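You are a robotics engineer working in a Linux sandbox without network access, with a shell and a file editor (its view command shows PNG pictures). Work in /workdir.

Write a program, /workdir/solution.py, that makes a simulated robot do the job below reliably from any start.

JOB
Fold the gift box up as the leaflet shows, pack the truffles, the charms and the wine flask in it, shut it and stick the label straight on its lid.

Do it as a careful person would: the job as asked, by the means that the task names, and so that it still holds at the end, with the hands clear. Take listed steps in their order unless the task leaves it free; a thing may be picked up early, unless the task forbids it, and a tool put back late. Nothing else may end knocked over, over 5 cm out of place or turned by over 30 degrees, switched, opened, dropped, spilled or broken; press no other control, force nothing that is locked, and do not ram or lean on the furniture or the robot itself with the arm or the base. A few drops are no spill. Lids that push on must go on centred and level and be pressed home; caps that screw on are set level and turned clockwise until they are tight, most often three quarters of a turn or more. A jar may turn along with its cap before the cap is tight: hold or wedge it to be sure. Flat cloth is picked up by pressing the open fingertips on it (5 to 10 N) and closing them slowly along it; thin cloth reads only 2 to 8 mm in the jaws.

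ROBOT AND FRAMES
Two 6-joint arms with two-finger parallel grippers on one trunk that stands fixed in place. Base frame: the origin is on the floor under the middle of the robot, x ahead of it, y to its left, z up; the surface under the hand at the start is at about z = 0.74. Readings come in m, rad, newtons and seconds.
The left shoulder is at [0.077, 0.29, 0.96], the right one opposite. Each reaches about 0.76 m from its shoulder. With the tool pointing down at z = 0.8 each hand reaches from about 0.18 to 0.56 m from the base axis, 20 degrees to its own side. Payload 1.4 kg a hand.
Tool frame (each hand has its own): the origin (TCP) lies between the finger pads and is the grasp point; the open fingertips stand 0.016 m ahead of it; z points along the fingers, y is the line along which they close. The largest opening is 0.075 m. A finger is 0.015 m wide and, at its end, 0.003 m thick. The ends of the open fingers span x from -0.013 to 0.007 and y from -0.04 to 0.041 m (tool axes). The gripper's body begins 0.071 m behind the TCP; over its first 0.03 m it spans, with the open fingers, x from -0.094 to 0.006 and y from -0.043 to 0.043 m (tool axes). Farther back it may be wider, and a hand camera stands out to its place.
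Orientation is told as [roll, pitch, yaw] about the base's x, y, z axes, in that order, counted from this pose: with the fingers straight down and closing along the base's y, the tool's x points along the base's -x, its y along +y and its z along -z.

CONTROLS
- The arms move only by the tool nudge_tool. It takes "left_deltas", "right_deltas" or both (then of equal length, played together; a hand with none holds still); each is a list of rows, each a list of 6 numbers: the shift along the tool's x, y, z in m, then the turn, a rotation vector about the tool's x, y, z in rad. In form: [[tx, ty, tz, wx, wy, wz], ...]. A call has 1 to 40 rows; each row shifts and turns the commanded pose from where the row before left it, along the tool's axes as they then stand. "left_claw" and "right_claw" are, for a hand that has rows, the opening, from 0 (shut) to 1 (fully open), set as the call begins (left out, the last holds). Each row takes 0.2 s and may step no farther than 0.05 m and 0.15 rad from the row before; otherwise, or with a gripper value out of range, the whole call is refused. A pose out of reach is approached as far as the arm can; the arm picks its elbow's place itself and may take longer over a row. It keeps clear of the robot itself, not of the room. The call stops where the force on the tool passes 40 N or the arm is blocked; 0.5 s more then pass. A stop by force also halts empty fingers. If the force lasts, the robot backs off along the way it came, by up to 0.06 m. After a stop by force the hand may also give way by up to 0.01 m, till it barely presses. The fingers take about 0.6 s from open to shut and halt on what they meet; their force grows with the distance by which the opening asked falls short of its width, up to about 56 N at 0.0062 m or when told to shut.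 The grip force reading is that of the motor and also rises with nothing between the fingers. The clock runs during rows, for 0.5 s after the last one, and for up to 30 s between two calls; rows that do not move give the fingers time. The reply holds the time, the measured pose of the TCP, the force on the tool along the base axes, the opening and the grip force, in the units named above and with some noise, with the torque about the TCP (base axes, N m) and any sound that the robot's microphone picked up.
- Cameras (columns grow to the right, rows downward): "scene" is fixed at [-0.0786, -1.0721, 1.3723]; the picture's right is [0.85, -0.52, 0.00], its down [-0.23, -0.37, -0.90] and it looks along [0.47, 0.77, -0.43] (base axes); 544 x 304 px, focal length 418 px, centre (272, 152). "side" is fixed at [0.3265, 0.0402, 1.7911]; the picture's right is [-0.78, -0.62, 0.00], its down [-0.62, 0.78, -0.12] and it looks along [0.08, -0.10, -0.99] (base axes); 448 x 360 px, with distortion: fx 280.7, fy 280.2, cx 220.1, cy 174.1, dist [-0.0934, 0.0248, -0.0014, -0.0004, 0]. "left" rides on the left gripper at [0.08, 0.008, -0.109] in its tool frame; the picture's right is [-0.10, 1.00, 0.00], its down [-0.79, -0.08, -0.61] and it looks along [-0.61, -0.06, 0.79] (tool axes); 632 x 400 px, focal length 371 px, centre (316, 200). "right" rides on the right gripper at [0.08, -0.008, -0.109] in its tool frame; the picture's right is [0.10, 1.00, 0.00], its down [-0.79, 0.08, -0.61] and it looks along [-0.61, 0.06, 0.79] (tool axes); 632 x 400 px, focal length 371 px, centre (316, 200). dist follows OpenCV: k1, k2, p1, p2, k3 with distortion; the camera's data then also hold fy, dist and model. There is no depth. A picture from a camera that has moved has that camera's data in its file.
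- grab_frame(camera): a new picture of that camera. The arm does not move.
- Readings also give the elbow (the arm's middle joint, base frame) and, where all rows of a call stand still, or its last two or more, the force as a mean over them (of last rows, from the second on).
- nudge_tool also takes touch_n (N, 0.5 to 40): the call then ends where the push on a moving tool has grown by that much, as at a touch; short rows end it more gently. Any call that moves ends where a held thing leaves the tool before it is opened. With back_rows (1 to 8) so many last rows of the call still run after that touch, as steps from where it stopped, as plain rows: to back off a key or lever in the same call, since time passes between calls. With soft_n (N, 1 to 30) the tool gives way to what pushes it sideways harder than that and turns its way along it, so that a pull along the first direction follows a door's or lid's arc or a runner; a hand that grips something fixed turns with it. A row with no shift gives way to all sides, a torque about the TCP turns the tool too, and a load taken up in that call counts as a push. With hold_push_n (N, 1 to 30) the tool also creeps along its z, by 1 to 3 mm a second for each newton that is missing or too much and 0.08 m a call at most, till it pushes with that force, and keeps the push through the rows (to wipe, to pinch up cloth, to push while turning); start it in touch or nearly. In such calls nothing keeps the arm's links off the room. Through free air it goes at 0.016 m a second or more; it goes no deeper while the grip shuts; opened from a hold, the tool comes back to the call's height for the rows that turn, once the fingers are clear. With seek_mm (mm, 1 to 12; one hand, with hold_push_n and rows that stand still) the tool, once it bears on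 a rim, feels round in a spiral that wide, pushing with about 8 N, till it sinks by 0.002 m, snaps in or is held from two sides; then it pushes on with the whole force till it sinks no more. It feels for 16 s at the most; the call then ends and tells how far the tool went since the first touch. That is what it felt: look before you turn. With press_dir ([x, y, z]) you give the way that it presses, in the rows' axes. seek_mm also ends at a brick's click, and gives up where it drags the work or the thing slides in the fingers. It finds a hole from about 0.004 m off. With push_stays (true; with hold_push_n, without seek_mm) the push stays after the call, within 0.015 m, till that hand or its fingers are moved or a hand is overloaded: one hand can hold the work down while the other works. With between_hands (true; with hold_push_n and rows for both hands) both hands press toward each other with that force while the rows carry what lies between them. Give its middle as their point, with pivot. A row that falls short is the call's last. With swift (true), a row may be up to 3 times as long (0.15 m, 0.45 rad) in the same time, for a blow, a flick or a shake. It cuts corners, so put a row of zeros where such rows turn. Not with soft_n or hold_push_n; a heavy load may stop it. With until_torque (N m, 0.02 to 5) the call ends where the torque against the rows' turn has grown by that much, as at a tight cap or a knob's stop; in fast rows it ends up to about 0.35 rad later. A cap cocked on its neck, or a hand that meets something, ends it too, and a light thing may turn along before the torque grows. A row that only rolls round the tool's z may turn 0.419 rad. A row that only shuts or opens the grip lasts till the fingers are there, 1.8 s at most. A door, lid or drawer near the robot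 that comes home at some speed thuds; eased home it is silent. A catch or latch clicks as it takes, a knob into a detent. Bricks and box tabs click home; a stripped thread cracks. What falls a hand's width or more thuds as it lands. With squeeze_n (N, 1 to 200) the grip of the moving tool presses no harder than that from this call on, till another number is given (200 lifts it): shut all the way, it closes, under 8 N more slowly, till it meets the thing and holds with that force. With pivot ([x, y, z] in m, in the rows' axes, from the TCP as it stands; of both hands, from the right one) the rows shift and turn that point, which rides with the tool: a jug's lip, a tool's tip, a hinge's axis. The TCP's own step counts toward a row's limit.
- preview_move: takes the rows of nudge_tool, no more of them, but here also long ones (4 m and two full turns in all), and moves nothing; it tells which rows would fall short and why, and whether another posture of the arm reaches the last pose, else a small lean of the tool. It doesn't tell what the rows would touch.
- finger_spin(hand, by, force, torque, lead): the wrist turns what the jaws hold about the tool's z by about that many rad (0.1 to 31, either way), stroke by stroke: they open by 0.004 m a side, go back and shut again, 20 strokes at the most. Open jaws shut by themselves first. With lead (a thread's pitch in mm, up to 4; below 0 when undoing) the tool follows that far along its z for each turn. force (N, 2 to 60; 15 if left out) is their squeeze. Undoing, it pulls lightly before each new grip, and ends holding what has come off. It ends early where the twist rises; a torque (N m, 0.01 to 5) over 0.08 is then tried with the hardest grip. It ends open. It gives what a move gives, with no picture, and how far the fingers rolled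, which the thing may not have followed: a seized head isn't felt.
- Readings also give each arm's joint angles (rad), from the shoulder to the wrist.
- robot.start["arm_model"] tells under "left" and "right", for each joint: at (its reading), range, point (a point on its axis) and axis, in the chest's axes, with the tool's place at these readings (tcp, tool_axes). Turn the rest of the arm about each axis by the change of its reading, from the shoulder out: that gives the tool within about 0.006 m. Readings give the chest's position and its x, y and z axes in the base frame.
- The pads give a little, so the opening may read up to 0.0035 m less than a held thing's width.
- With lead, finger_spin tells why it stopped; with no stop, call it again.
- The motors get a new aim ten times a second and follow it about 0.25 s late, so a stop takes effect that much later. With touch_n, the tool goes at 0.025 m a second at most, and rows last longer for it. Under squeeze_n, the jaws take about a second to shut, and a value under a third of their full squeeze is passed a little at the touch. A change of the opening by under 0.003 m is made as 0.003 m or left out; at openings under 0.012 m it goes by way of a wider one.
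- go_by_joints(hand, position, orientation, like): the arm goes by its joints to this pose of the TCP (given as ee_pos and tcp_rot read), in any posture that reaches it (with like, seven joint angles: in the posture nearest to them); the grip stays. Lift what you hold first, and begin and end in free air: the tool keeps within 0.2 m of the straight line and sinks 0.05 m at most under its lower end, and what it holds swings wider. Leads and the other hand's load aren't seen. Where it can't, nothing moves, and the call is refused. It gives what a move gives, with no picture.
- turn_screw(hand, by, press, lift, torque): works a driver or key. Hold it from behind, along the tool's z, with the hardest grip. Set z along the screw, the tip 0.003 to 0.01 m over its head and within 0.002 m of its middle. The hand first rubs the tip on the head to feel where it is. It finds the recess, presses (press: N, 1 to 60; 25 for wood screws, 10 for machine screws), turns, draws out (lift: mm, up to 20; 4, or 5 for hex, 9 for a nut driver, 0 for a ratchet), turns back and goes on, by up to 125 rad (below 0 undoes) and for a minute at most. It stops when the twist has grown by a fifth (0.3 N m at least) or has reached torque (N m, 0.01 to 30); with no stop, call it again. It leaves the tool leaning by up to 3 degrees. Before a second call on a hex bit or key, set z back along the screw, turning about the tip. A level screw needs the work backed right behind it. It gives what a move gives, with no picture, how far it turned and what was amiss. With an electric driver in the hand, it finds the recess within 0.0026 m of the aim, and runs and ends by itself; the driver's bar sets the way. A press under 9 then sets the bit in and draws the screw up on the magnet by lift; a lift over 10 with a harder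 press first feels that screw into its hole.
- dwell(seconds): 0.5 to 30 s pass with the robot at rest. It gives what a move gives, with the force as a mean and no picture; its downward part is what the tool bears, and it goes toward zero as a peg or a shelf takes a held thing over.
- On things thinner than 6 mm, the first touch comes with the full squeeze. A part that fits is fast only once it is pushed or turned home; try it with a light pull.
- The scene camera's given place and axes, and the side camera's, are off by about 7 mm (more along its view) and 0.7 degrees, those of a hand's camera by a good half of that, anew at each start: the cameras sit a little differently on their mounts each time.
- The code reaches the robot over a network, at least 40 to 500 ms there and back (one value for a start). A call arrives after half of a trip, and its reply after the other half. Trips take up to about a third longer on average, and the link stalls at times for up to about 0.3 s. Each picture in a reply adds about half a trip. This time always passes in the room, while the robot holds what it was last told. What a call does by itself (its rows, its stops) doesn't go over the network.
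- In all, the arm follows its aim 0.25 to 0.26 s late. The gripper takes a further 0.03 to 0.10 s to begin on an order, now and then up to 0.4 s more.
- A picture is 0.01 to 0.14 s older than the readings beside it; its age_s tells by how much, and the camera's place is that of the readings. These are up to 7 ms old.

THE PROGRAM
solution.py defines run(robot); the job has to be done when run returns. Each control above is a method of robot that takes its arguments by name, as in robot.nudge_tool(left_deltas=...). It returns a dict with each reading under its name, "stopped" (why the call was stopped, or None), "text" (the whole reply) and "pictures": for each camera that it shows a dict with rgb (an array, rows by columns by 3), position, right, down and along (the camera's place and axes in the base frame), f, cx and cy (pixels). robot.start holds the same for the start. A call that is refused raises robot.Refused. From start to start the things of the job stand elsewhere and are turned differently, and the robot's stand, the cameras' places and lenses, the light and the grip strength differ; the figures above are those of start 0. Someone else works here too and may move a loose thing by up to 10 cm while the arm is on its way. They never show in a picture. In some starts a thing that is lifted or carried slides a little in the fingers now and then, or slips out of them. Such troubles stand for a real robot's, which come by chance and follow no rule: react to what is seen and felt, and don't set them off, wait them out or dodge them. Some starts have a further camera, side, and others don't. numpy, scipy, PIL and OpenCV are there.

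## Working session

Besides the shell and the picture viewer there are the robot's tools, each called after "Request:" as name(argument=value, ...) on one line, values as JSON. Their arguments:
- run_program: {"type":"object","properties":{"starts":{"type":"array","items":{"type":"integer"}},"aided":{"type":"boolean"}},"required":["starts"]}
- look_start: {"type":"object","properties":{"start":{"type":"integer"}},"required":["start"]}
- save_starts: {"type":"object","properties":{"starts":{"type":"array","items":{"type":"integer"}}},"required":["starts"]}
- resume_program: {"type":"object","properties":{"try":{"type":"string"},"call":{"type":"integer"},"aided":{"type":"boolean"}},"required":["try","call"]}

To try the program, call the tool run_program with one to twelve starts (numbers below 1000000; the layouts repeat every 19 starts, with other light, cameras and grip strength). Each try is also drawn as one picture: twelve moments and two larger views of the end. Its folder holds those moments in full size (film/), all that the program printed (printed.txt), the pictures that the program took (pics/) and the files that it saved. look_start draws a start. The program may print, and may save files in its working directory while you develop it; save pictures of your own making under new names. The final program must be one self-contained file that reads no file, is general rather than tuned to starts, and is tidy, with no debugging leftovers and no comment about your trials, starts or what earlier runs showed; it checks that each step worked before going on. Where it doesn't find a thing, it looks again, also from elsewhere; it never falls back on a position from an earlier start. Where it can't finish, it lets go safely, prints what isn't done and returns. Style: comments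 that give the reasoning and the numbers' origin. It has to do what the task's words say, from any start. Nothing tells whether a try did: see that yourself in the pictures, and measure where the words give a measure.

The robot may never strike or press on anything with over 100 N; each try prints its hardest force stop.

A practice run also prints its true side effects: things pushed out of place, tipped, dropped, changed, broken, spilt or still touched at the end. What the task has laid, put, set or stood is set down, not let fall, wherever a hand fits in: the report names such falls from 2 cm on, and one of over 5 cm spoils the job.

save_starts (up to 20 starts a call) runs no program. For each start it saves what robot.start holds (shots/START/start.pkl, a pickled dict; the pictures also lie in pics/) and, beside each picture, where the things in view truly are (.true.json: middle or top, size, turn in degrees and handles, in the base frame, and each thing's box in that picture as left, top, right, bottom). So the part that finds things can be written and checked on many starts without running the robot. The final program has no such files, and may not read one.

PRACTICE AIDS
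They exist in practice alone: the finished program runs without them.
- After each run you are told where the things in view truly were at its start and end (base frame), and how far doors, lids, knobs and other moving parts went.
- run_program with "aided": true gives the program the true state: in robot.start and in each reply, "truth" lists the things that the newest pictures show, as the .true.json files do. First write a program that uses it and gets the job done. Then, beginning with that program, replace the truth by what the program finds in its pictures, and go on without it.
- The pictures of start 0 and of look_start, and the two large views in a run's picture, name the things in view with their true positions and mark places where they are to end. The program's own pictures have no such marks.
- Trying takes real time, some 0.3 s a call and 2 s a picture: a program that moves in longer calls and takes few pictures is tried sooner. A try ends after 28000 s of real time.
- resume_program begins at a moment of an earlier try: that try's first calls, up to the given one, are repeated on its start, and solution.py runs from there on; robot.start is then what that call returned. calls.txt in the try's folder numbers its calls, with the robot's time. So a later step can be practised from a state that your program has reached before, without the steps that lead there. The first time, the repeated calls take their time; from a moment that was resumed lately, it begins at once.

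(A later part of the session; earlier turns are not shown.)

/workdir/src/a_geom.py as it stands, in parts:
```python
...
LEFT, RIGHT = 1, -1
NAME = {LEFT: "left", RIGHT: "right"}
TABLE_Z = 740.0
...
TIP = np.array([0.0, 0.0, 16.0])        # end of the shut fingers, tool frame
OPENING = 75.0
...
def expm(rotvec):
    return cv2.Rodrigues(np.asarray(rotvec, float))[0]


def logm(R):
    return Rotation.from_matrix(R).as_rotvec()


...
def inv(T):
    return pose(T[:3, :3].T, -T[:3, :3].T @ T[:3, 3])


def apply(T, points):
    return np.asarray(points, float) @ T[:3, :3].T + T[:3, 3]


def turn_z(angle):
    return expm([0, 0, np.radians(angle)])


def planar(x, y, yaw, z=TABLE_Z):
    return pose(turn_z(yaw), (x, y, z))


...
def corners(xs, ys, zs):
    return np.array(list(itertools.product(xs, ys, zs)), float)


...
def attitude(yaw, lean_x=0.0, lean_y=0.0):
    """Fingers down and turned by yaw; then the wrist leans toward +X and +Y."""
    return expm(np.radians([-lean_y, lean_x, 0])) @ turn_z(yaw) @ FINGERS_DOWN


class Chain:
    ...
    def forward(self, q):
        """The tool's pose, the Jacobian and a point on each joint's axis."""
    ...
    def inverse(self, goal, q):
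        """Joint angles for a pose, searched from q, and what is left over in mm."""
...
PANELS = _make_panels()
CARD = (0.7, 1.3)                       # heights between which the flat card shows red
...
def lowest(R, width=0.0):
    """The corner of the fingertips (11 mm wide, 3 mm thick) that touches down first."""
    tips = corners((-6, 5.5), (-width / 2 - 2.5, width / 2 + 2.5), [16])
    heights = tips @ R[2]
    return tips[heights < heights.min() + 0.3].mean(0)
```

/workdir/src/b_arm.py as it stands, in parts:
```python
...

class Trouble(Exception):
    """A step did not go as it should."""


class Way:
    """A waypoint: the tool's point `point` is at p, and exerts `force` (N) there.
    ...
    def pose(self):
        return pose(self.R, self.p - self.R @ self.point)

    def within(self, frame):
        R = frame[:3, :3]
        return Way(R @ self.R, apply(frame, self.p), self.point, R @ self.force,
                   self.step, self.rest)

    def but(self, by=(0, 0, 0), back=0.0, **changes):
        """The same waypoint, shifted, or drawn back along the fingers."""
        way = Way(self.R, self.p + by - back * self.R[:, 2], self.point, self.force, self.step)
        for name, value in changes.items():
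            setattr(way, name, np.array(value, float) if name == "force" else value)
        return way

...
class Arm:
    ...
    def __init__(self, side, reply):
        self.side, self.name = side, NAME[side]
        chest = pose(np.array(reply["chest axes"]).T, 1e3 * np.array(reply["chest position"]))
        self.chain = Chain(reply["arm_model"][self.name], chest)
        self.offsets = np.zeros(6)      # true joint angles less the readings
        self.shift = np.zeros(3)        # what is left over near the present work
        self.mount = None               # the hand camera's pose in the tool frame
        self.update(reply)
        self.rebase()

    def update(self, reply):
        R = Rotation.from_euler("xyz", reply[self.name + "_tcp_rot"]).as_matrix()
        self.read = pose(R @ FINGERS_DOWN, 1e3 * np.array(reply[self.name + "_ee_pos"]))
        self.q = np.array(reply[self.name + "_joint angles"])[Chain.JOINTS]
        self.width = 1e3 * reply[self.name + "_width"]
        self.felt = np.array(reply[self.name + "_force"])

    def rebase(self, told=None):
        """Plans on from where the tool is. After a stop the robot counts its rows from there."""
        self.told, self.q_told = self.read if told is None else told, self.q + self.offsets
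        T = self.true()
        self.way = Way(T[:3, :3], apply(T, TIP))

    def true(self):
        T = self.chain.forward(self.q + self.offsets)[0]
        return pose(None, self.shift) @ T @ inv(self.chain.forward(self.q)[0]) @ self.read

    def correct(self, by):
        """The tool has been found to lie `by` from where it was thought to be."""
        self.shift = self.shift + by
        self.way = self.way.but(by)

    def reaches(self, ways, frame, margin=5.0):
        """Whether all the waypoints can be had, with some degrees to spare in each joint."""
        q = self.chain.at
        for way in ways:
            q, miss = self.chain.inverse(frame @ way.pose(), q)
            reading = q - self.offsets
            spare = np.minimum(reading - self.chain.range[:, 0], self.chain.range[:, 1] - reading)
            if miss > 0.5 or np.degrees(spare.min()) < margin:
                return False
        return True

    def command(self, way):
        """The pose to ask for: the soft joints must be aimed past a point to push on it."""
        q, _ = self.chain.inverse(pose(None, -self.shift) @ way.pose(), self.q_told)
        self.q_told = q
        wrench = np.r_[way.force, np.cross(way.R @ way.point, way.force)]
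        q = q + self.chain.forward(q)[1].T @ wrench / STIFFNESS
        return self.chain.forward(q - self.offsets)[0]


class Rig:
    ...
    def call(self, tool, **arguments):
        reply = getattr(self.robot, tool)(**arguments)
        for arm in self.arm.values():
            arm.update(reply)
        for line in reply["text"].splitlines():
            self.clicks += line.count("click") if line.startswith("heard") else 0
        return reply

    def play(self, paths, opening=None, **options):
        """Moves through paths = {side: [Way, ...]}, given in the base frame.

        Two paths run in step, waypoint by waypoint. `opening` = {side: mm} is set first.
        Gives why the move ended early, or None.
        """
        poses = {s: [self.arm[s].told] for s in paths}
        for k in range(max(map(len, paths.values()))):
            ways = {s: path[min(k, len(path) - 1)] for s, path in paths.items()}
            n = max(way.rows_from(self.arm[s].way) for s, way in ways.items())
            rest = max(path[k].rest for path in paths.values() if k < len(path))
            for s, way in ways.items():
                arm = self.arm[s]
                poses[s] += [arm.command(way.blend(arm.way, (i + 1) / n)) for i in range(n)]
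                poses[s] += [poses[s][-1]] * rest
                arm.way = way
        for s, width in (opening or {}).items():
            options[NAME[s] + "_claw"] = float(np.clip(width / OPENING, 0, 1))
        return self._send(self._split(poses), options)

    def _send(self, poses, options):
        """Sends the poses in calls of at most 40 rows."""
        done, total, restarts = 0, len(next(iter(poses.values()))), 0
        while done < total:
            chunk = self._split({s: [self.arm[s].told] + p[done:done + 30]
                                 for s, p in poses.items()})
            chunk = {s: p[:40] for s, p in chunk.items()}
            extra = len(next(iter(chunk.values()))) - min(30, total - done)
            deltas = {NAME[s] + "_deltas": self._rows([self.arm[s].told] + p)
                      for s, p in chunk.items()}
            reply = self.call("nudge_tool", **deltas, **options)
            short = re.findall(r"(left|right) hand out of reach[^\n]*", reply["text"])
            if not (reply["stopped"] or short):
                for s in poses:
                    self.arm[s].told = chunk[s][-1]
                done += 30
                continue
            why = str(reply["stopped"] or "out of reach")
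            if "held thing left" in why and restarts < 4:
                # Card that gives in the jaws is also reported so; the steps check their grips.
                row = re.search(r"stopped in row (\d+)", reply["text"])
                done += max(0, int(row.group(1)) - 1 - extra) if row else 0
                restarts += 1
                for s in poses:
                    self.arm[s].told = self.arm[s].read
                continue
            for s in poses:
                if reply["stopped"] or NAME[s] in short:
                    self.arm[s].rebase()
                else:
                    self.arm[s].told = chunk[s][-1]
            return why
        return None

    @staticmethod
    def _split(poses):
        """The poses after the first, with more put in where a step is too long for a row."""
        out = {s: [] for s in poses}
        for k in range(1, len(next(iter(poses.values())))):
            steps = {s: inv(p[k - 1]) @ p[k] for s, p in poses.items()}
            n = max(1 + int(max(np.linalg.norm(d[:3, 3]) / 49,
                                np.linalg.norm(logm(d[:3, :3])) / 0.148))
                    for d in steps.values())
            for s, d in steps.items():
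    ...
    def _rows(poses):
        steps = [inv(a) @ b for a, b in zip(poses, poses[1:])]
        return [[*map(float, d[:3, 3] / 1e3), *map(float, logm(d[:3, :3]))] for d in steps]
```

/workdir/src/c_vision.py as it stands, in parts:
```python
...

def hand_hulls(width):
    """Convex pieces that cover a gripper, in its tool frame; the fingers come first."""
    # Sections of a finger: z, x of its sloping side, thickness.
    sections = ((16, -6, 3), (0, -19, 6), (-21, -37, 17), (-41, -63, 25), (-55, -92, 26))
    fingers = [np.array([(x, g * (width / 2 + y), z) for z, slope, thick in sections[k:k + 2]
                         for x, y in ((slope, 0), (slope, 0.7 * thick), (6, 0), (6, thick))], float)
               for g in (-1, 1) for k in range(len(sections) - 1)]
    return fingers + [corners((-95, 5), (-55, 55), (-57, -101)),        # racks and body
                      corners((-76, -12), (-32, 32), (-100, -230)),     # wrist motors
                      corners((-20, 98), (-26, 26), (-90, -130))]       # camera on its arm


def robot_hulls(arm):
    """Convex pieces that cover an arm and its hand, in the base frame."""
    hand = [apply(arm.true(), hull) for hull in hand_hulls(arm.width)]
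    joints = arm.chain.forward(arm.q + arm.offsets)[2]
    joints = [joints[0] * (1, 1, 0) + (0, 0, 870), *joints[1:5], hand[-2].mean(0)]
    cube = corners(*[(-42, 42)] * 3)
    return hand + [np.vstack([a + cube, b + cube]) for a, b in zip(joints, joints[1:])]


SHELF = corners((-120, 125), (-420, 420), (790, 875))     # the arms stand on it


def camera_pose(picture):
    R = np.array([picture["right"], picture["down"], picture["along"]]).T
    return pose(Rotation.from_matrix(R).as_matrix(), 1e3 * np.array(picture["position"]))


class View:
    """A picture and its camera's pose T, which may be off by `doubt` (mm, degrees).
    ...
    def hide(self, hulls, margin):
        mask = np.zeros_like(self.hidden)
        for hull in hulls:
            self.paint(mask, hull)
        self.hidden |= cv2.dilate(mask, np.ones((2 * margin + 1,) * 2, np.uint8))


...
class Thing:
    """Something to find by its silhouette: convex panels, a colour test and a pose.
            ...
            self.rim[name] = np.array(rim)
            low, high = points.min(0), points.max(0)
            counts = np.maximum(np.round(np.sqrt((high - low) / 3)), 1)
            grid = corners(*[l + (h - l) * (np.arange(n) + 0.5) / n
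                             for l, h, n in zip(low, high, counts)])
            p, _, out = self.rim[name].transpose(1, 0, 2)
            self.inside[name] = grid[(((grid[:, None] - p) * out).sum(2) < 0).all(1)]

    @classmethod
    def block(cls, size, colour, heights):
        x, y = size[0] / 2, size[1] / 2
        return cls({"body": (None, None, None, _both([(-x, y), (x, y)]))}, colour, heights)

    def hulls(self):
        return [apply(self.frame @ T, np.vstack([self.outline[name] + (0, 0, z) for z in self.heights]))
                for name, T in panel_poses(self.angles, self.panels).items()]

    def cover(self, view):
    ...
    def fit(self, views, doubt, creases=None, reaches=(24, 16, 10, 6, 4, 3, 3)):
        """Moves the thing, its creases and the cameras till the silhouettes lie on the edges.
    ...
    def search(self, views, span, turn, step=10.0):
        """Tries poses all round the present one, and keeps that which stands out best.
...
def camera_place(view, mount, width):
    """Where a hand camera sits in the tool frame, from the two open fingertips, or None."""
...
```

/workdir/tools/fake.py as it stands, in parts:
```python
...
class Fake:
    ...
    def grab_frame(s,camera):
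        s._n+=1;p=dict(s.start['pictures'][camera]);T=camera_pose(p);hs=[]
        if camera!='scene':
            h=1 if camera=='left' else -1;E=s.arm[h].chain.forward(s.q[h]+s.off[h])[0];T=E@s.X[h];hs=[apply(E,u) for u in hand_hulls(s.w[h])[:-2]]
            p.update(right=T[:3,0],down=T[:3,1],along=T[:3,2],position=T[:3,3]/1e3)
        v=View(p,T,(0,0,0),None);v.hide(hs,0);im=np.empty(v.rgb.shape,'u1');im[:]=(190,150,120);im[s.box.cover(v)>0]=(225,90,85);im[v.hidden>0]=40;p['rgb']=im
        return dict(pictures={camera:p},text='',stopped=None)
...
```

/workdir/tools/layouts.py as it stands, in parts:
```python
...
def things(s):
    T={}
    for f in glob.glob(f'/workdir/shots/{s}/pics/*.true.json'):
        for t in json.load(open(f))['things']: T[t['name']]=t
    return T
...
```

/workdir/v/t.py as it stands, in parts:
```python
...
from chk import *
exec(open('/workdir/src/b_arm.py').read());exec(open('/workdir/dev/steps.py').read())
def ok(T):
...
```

```bash
cd /workdir && python3 - <<'E'
p='src/b_arm.py';s=open(p).read()
a=s.index('    def reaches(');b=s.index('    def command(')
s=s[:a]+'''    def reaches(self, ways, frame, margin=4.0):
        """Whether the waypoints can be had clear of the shelf, with some degrees to spare."""
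        q, (low, high) = self.chain.at, self.chain.range.T
        for way in ways:
            q, miss = self.chain.inverse(frame @ way.pose(), q)
            both = np.array([q, q - self.offsets])
            hand = apply(self.chain.forward(both[1])[0], np.vstack(hand_hulls(40)))
            outside = np.maximum(np.maximum(SHELF.min(0) - hand, hand - SHELF.max(0)), 0)
            if (miss > 0.5 or np.degrees(np.minimum(both - low, high - both).min()) < margin
                    or np.linalg.norm(outside, axis=1).min() < SHELF_GAP):
                return False
        return True

'''+s[b:]
a=s.index('    def _send(');b=s.index('    @staticmethod\n    def _rows')
s=s[:a]+'''    def _send(self, poses, options):
        """Sends the poses in calls of at most 40 rows."""
        restarts = 0
        while any(poses.values()):
            poses = self._split({s: [self.arm[s].told] + p for s, p in poses.items()})
            deltas = {NAME[s] + "_deltas": self._rows([self.arm[s].told] + p[:40])
                      for s, p in poses.items()}
            reply = self.call("nudge_tool", **deltas, **options)
            why, sent = reply["stopped"], 40
            short = re.findall(r"(left|right) hand out of reach", reply["text"])
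            for s, p in poses.items():
                self.arm[s].told = self.arm[s].read if why or NAME[s] in short else p[:40][-1]
            if "held thing left" in str(why) and restarts < 4:
                # Card that gives in the jaws is reported so too; the steps check their grips.
                row = re.search(r"stopped in row (\\d+)", reply["text"])
                sent, restarts = int(row.group(1)) - 1 if row else 0, restarts + 1
            elif why or short:
                for s in poses:
                    self.arm[s].rebase(self.arm[s].told)
                return why or "a pose is out of reach"
            poses = {s: p[sent:] for s, p in poses.items()}
        return None

    @staticmethod
    def _split(poses):
        """The poses after the first, with more put in where a step is too long for a row."""
        out = {s: [] for s in poses}
        for k in range(1, len(next(iter(poses.values())))):
            steps = {s: inv(p[k - 1]) @ p[k] for s, p in poses.items()}
            n = max(1 + int(max(np.linalg.norm(d[:3, 3]) / 49,
                                np.linalg.norm(logm(d[:3, :3])) / 0.148))
                    for d in steps.values())
            for s, d in steps.items():
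                out[s] += [poses[s][k - 1] @ pose(expm(logm(d[:3, :3]) * t), d[:3, 3] * t)
                           for t in np.arange(1, n + 1) / n]
        return out

'''+s[b:]
s=s.replace("return self._send(self._split(poses), options)","return self._send({s: p[1:] if False else p for s, p in poses.items()}, options)")
s=s.replace("return self._send({s: p[1:] if False else p for s, p in poses.items()}, options)","return self._send(poses, options)").replace("poses = {s: [self.arm[s].told] for s in paths}","poses = {s: [] for s in paths}")
s=s.replace('''    def rebase(self, told=None):
        """Plans on from where the tool is. After a stop the robot counts its rows from there."""
        self.told, self.q_told = self.read if told is None else told, self.q + self.offsets''','''    def rebase(self, told):
        """Plans on from where the tool is; the robot counts its next rows from `told`."""
        self.told, self.q_told = told, self.q + self.offsets''').replace("        self.rebase()\n","        self.rebase(self.read)\n")
# hand geometry moves ahead of the arm
v=open('src/c_vision.py').read()
a=v.index('def hand_hulls');b=v.index('def robot_hulls');hh=v[a:b];v=v[:a]+v[b:]
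v=v.replace('SHELF = corners((-120, 125), (-420, 420), (790, 875))     # the arms stand on it\n\n\n','')
open('src/c_vision.py','w').write(v)
s=s.replace('''class Trouble(Exception):''','''SHELF = corners((-120, 120), (-420, 420), (790, 870))     # the arms stand on it
SHELF_GAP = 50.0                        # the robot refuses to bring a hand nearer to it


'''+hh+'''class Trouble(Exception):''').replace("10.0])\n\n\nSHELF","10.0])\n\nSHELF")
open(p,'w').write(s)
E
cat > src/d_worker.py <<'E'


# ---------------------------------------------------------------- eye and hand together

BASE = np.eye(4)
SETTLE = 8          # rows at rest: after a quick move the hand arrives a second after its readings


class Worker(Rig):
    """Keeps track of where things are, and moves the hands in the box's frame."""

    def __init__(self, robot):
        super().__init__(robot)
        self.box = Thing(PANELS, red_card, CARD)
        self.tray = Thing.block((270, 150), grey, (0, 12))
        self.feeder = Thing.block((120, 118), grey, (0, 75))
        self.scene = camera_pose(robot.start["pictures"]["scene"])
        self.screens = []               # hulls that hide parts of the box from the cameras
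        self.holds = {}                 # side: (the box frame that it keeps to, its waypoint)
        for arm in self.arm.values():
            arm.mount = inv(arm.read) @ camera_pose(robot.start["pictures"][arm.name])

    # ------------------------------------------------------------ moving

    def frame(self, side):
        """A hand that holds the box must not follow each new estimate, or it would drag it."""
        return self.holds[side][0] if side in self.holds else self.box.frame

    def go(self, side, ways, opening=None, frame=None, **options):
        self.both({side: ways}, None if opening is None else {side: opening}, frame, **options)

    def both(self, paths, opening=None, frame=None, **options):
        paths = {s: [way.within(self.frame(s) if frame is None else frame) for way in path]
                 for s, path in paths.items()}
        why = self.play(paths, opening, **options)
        if why:
            raise Trouble(why)

    def wait(self, seconds):
        self.call("dwell", seconds=seconds)

    def park(self, *sides):
        """Out of the other arm's way, over the tray or the feeder."""
        self.both({s: [Way(attitude(-45 * s, 0, 15 * s), (310, 330 * s, TABLE_Z + 170))]
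                   for s in sides}, frame=BASE)

    def withdraw(self, side):
        """Draws a free hand back along its fingers and up, from wherever it has got to."""
        self.arm[side].rebase(self.arm[side].told)
        way = self.arm[side].way.but(back=70, step=15)
        self.play({side: [way, way.but((0, 30 * side, max(0, TABLE_Z + 130 - way.p[2])))]})

    def leaning(self, side, ways, frame):
        """The waypoints, with the wrist leant toward the shoulder as far as the reach needs."""
        toward = apply(inv(frame), self.arm[side].chain.points[0]) - ways[-1].p
        axis = np.cross((0, 0, 1), toward) / np.linalg.norm(toward[:2])
        for lean in (0, 5, 10, 15, 20, 27, 35):
            leant = [way.but(R=expm(np.radians(lean) * axis) @ way.R, rest=way.rest) for way in ways]
            if self.arm[side].reaches(leant, frame):
                return leant
        raise Trouble("a place is out of the %s arm's reach" % NAME[side])

    def touch(self, side, R, xy, height=0.0, point=TIP, force=10.0):
        """Presses on something of known height, and corrects the arm's height by it."""
        arm = self.arm[side]
        for _ in range(5):
            self.go(side, [Way(R, (*xy, height + 4), point, step=12),
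                           Way(R, (*xy, height), point, (0, 0, -force), step=4, rest=2)])
            T = arm.true()
            low = apply(T, lowest(T[:3, :3], arm.width))[2] - TABLE_Z
            push = max(arm.felt[2], 0)
            # The links bend by 0.13 mm a newton, which the motors don't read.
            arm.shift[2] += height - low - 0.13 * push + (push < 4)
            if push >= 4:
                return
        raise Trouble("the fingers don't find the table")

    # ------------------------------------------------------------ looking

    def view(self, side, picture=None, doubt=None, screened=True):
        """A picture from a hand's camera, or with side None from the scene camera."""
        name = NAME.get(side, "scene")
        picture = picture or self.robot.grab_frame(camera=name)["pictures"][name]
        if side is None:
            view = View(picture, self.scene, self.box.frame[:3, 3], doubt or (1.5, 0.2))
            view.hide([SHELF], 3)
        else:
            arm = self.arm[side]
            T = pose(None, -arm.shift) @ arm.true()
            view = View(picture, T @ arm.mount, apply(T, TIP), doubt or (4.0, 0.7))
            view.hide([apply(T, hull) for hull in hand_hulls(arm.width)[:-2]], 6)
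        others = [hull for s in NAME if s != side for hull in robot_hulls(self.arm[s])]
        view.hide(others + self.screens * screened, 2 if side is None else 8)
        return view

    def aim(self, side, R, target, distance):
        """Puts a point of the base frame into the upper half of a hand's picture, above the fingers."""
        point = apply(self.arm[side].mount, (0, -0.24 * distance, distance))
        T = self.leaning(side, [Way(R, target, point)], BASE)[0].pose()
        self.go(side, [Way(T[:3, :3], apply(T, TIP), rest=SETTLE)], OPENING, BASE)

    def adopt(self, side, view):
        """Takes over what a fit has found of the error in a hand's place."""
        arm = self.arm[side]
        arm.correct(view.pivot - apply(arm.true(), TIP))

    def look(self, side, creases=None, spot=(-30, 180, 125)):
        """Finds the box anew with a hand's camera, from that hand's side, and the scene camera.

        `creases` = {name: how far its angle may be off}. Gives the two views.
        """
        for k in range(3):
            X, Y, Z = spot
            way = Way(attitude(-90 * side), (X, side * (Y + 15 * k), Z + 30 * k), rest=SETTLE)
            self.go(side, self.leaning(side, [way], self.box.frame))
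            views, before = [self.view(side), self.view(None)], copy.copy(self.box)
            if k:
                self.box.search(views, 40 if self.holds else 120, 18)
            if self.box.fit(views, (8, 3), creases) > 0.7:
                self.adopt(side, views[0])
                return views
            self.box = before
        raise Trouble("the box isn't seen")

    # ------------------------------------------------------------ finding the way about

    def calibrate(self):
        """Finds the blank, and from several views of it the errors of joints and cameras."""
        pictures = self.robot.start["pictures"]
        self.box.frame = planar(370, -40, 0)    # the middle of what both hands can reach
        views = [self.view(s, pictures[NAME[s]], (12, 4)) for s in NAME]
        self.box.search(views + [self.view(None, pictures["scene"])], 190, 54, 12)
        self.park(LEFT, RIGHT)
        for _ in range(3):
            scene = self.view(None, doubt=(10, 0.8))
            self.box.search([scene], 110, 30)
            self.box.fit([scene], (30, 10), reaches=(8, 6, 4, 3, 3))
            guess, sights = self.box.frame, []
            for s in NAME:
                self.sight_blank(s, guess, sights)
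            enough = all(sum(sight[0] == s for sight in sights) >= 3 for s in NAME)
            if enough and self.solve_offsets(guess, sights) < 5:
                break
        else:
            raise Trouble("the views of the blank don't agree")
        scene = self.view(None, doubt=(12, 0.8))
        self.box.fit([scene], (0.5, 0.2), reaches=(10, 8, 6, 4, 3, 3))
        self.scene = scene.T

    def sight_blank(self, s, guess, sights):
        """Adds views from one hand: its readings and its camera's pose over the blank."""
        arm, places = self.arm[s], []
        target = (np.clip(guess[0, 3], 330, 400), guess[1, 3] + 40 * s, TABLE_Z)
        for yaw, lean_x, lean_y, distance in ((-45, -15, 0, 320), (0, 0, 25, 300), (-45, 0, 40, 300),
                                              (-90, 0, 25, 270), (-90, -5, 0, 250)):
            self.aim(s, attitude(s * yaw, lean_x, s * lean_y), target, distance)
            view, blank = self.view(s, doubt=(30, 10)), copy.copy(self.box)
            places.append(camera_place(view, arm.mount, arm.width))
            if places[-1] is not None:
                arm.mount[:3, 3] = np.median([p for p in places if p is not None], axis=0)
            for span in (70, 40, 40):
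                blank.search([view], span, 12)
                if blank.fit([view], (0.01, 0.01), reaches=(45, 35, 25, 16, 10, 6, 4, 3, 3)) > 0.8:
                    # Beside the picture's own doubt, sag and play give 1.5 mm and half a degree.
                    doubt = blank.covariance[3:, 3:] + np.diag([1.5] * 3 + [0.5] * 3) ** 2
                    sights.append((s, arm.q, arm.read, inv(blank.frame) @ view.T,
                                   np.linalg.inv(np.linalg.cholesky(doubt))))
                    self.solve_offsets(guess, sights)
                    break
        self.park(s)

    def solve_offsets(self, guess, sights):
        """Sets the joint offsets and the blank's pose that explain the views best.

        Gives the worst miss, in standard deviations.
        """

        def unpack(x):
            offsets = {LEFT: np.radians(x[:6]), RIGHT: np.radians(x[6:12])}
            return offsets, pose(None, (*x[12:14], 0)) @ guess @ pose(turn_z(x[14]))

        def misses(x):
            offsets, blank = unpack(x)
            rows = []
            for s, q, read, camera, weight in sights:
                chain, seen = self.arm[s].chain, blank @ camera @ inv(self.arm[s].mount)
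                T = chain.forward(q + offsets[s])[0] @ inv(chain.forward(q)[0]) @ read
                turn = np.degrees(logm(T[:3, :3] @ seen[:3, :3].T))
                rows.append(weight @ np.r_[apply(T, TIP) - apply(seen, TIP), turn])
            return np.concatenate(rows)

        # Offsets are of a few degrees; the scene camera places the blank within 15 mm.
        prior = np.array([2, 2, 2.5, 3, 2, 4] * 2 + [15, 15, 1.0])
        x = least_squares(lambda x: np.r_[misses(x), x / prior], np.zeros(15)).x
        offsets, self.box.frame = unpack(x)
        for s, arm in self.arm.items():
            arm.offsets = offsets[s]
            arm.rebase(arm.told)
        return np.abs(misses(x)).max()

    def survey(self):
        """Finds the tray and the label feeder, which the folding has to keep clear of."""
        self.tray.frame, self.feeder.frame = planar(400, 290, 0), planar(440, -430, 0)
        for s, thing, yaw in ((LEFT, self.tray, -90), (RIGHT, self.feeder, 0)):
            thing.search([self.view(None)], 170, 36)
            for k in range(4):
                self.aim(s, attitude(yaw), apply(thing.frame, (0, 0, thing.heights[1])), 340)
                thing.frame = planar(*thing.frame[:2, 3], 0)
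                views = [self.view(s), self.view(None)]
                thing.search(views, 100 + 30 * k, 42)
                if thing.fit(views[:1], (15, 8)) > 0.6:
                    break
            else:
                raise Trouble("the tray or the label feeder isn't found")
            self.park(s)
        self.screens = self.feeder.hulls()

    def find_place(self, preferred, outline, least_x=None):
        """The box frame nearest to `preferred` = (x, y, yaw) with `outline` clear of things.

        The outline is a list of points (X, Y) that box and hands will reach.
        """
        points = np.array([(X, Y, 0) for X, Y in outline], float)
        places = corners(np.arange(280, 400, 5.0), np.arange(-220, 220, 5.0), [0])
        best = np.inf
        for yaw in np.arange(-36, 37, 3.0):
            spots = points @ turn_z(yaw).T + places[:, None]
            short = np.maximum(spots[..., 0] - self.far_limit, 0).sum(1)
            for thing in (self.tray, self.feeder):
                beyond = np.abs(apply(inv(thing.frame), spots)[..., :2]) - thing.outline["body"].max(0)[:2]
                gap = np.linalg.norm(np.maximum(beyond, 0), axis=2) + np.minimum(beyond.max(2), 0)
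                short += np.maximum(12 - gap.min(1), 0)
            short += 3 * np.maximum((least_x(yaw) if least_x else preferred[0]) - places[:, 0], 0)
            cost = (12 * short + np.hypot(places[:, 0] - preferred[0], 0.4 * (places[:, 1] - preferred[1]))
                    + 2.5 * abs(yaw - preferred[2]))
            if cost.min() < best:
                best, frame = cost.min(), planar(*places[cost.argmin(), :2], yaw)
        return frame
E
python3 - <<'E'
p='/workdir/src/c_vision.py';s=open(p).read()
s=s.replace('''    @classmethod
    def block(''','''    def __copy__(self):
        twin = object.__new__(Thing)
        twin.__dict__.update(self.__dict__, angles=dict(self.angles))
        return twin

    @classmethod
    def block(''')
open(p,'w').write(s)
E
```

```text
(no output)
```

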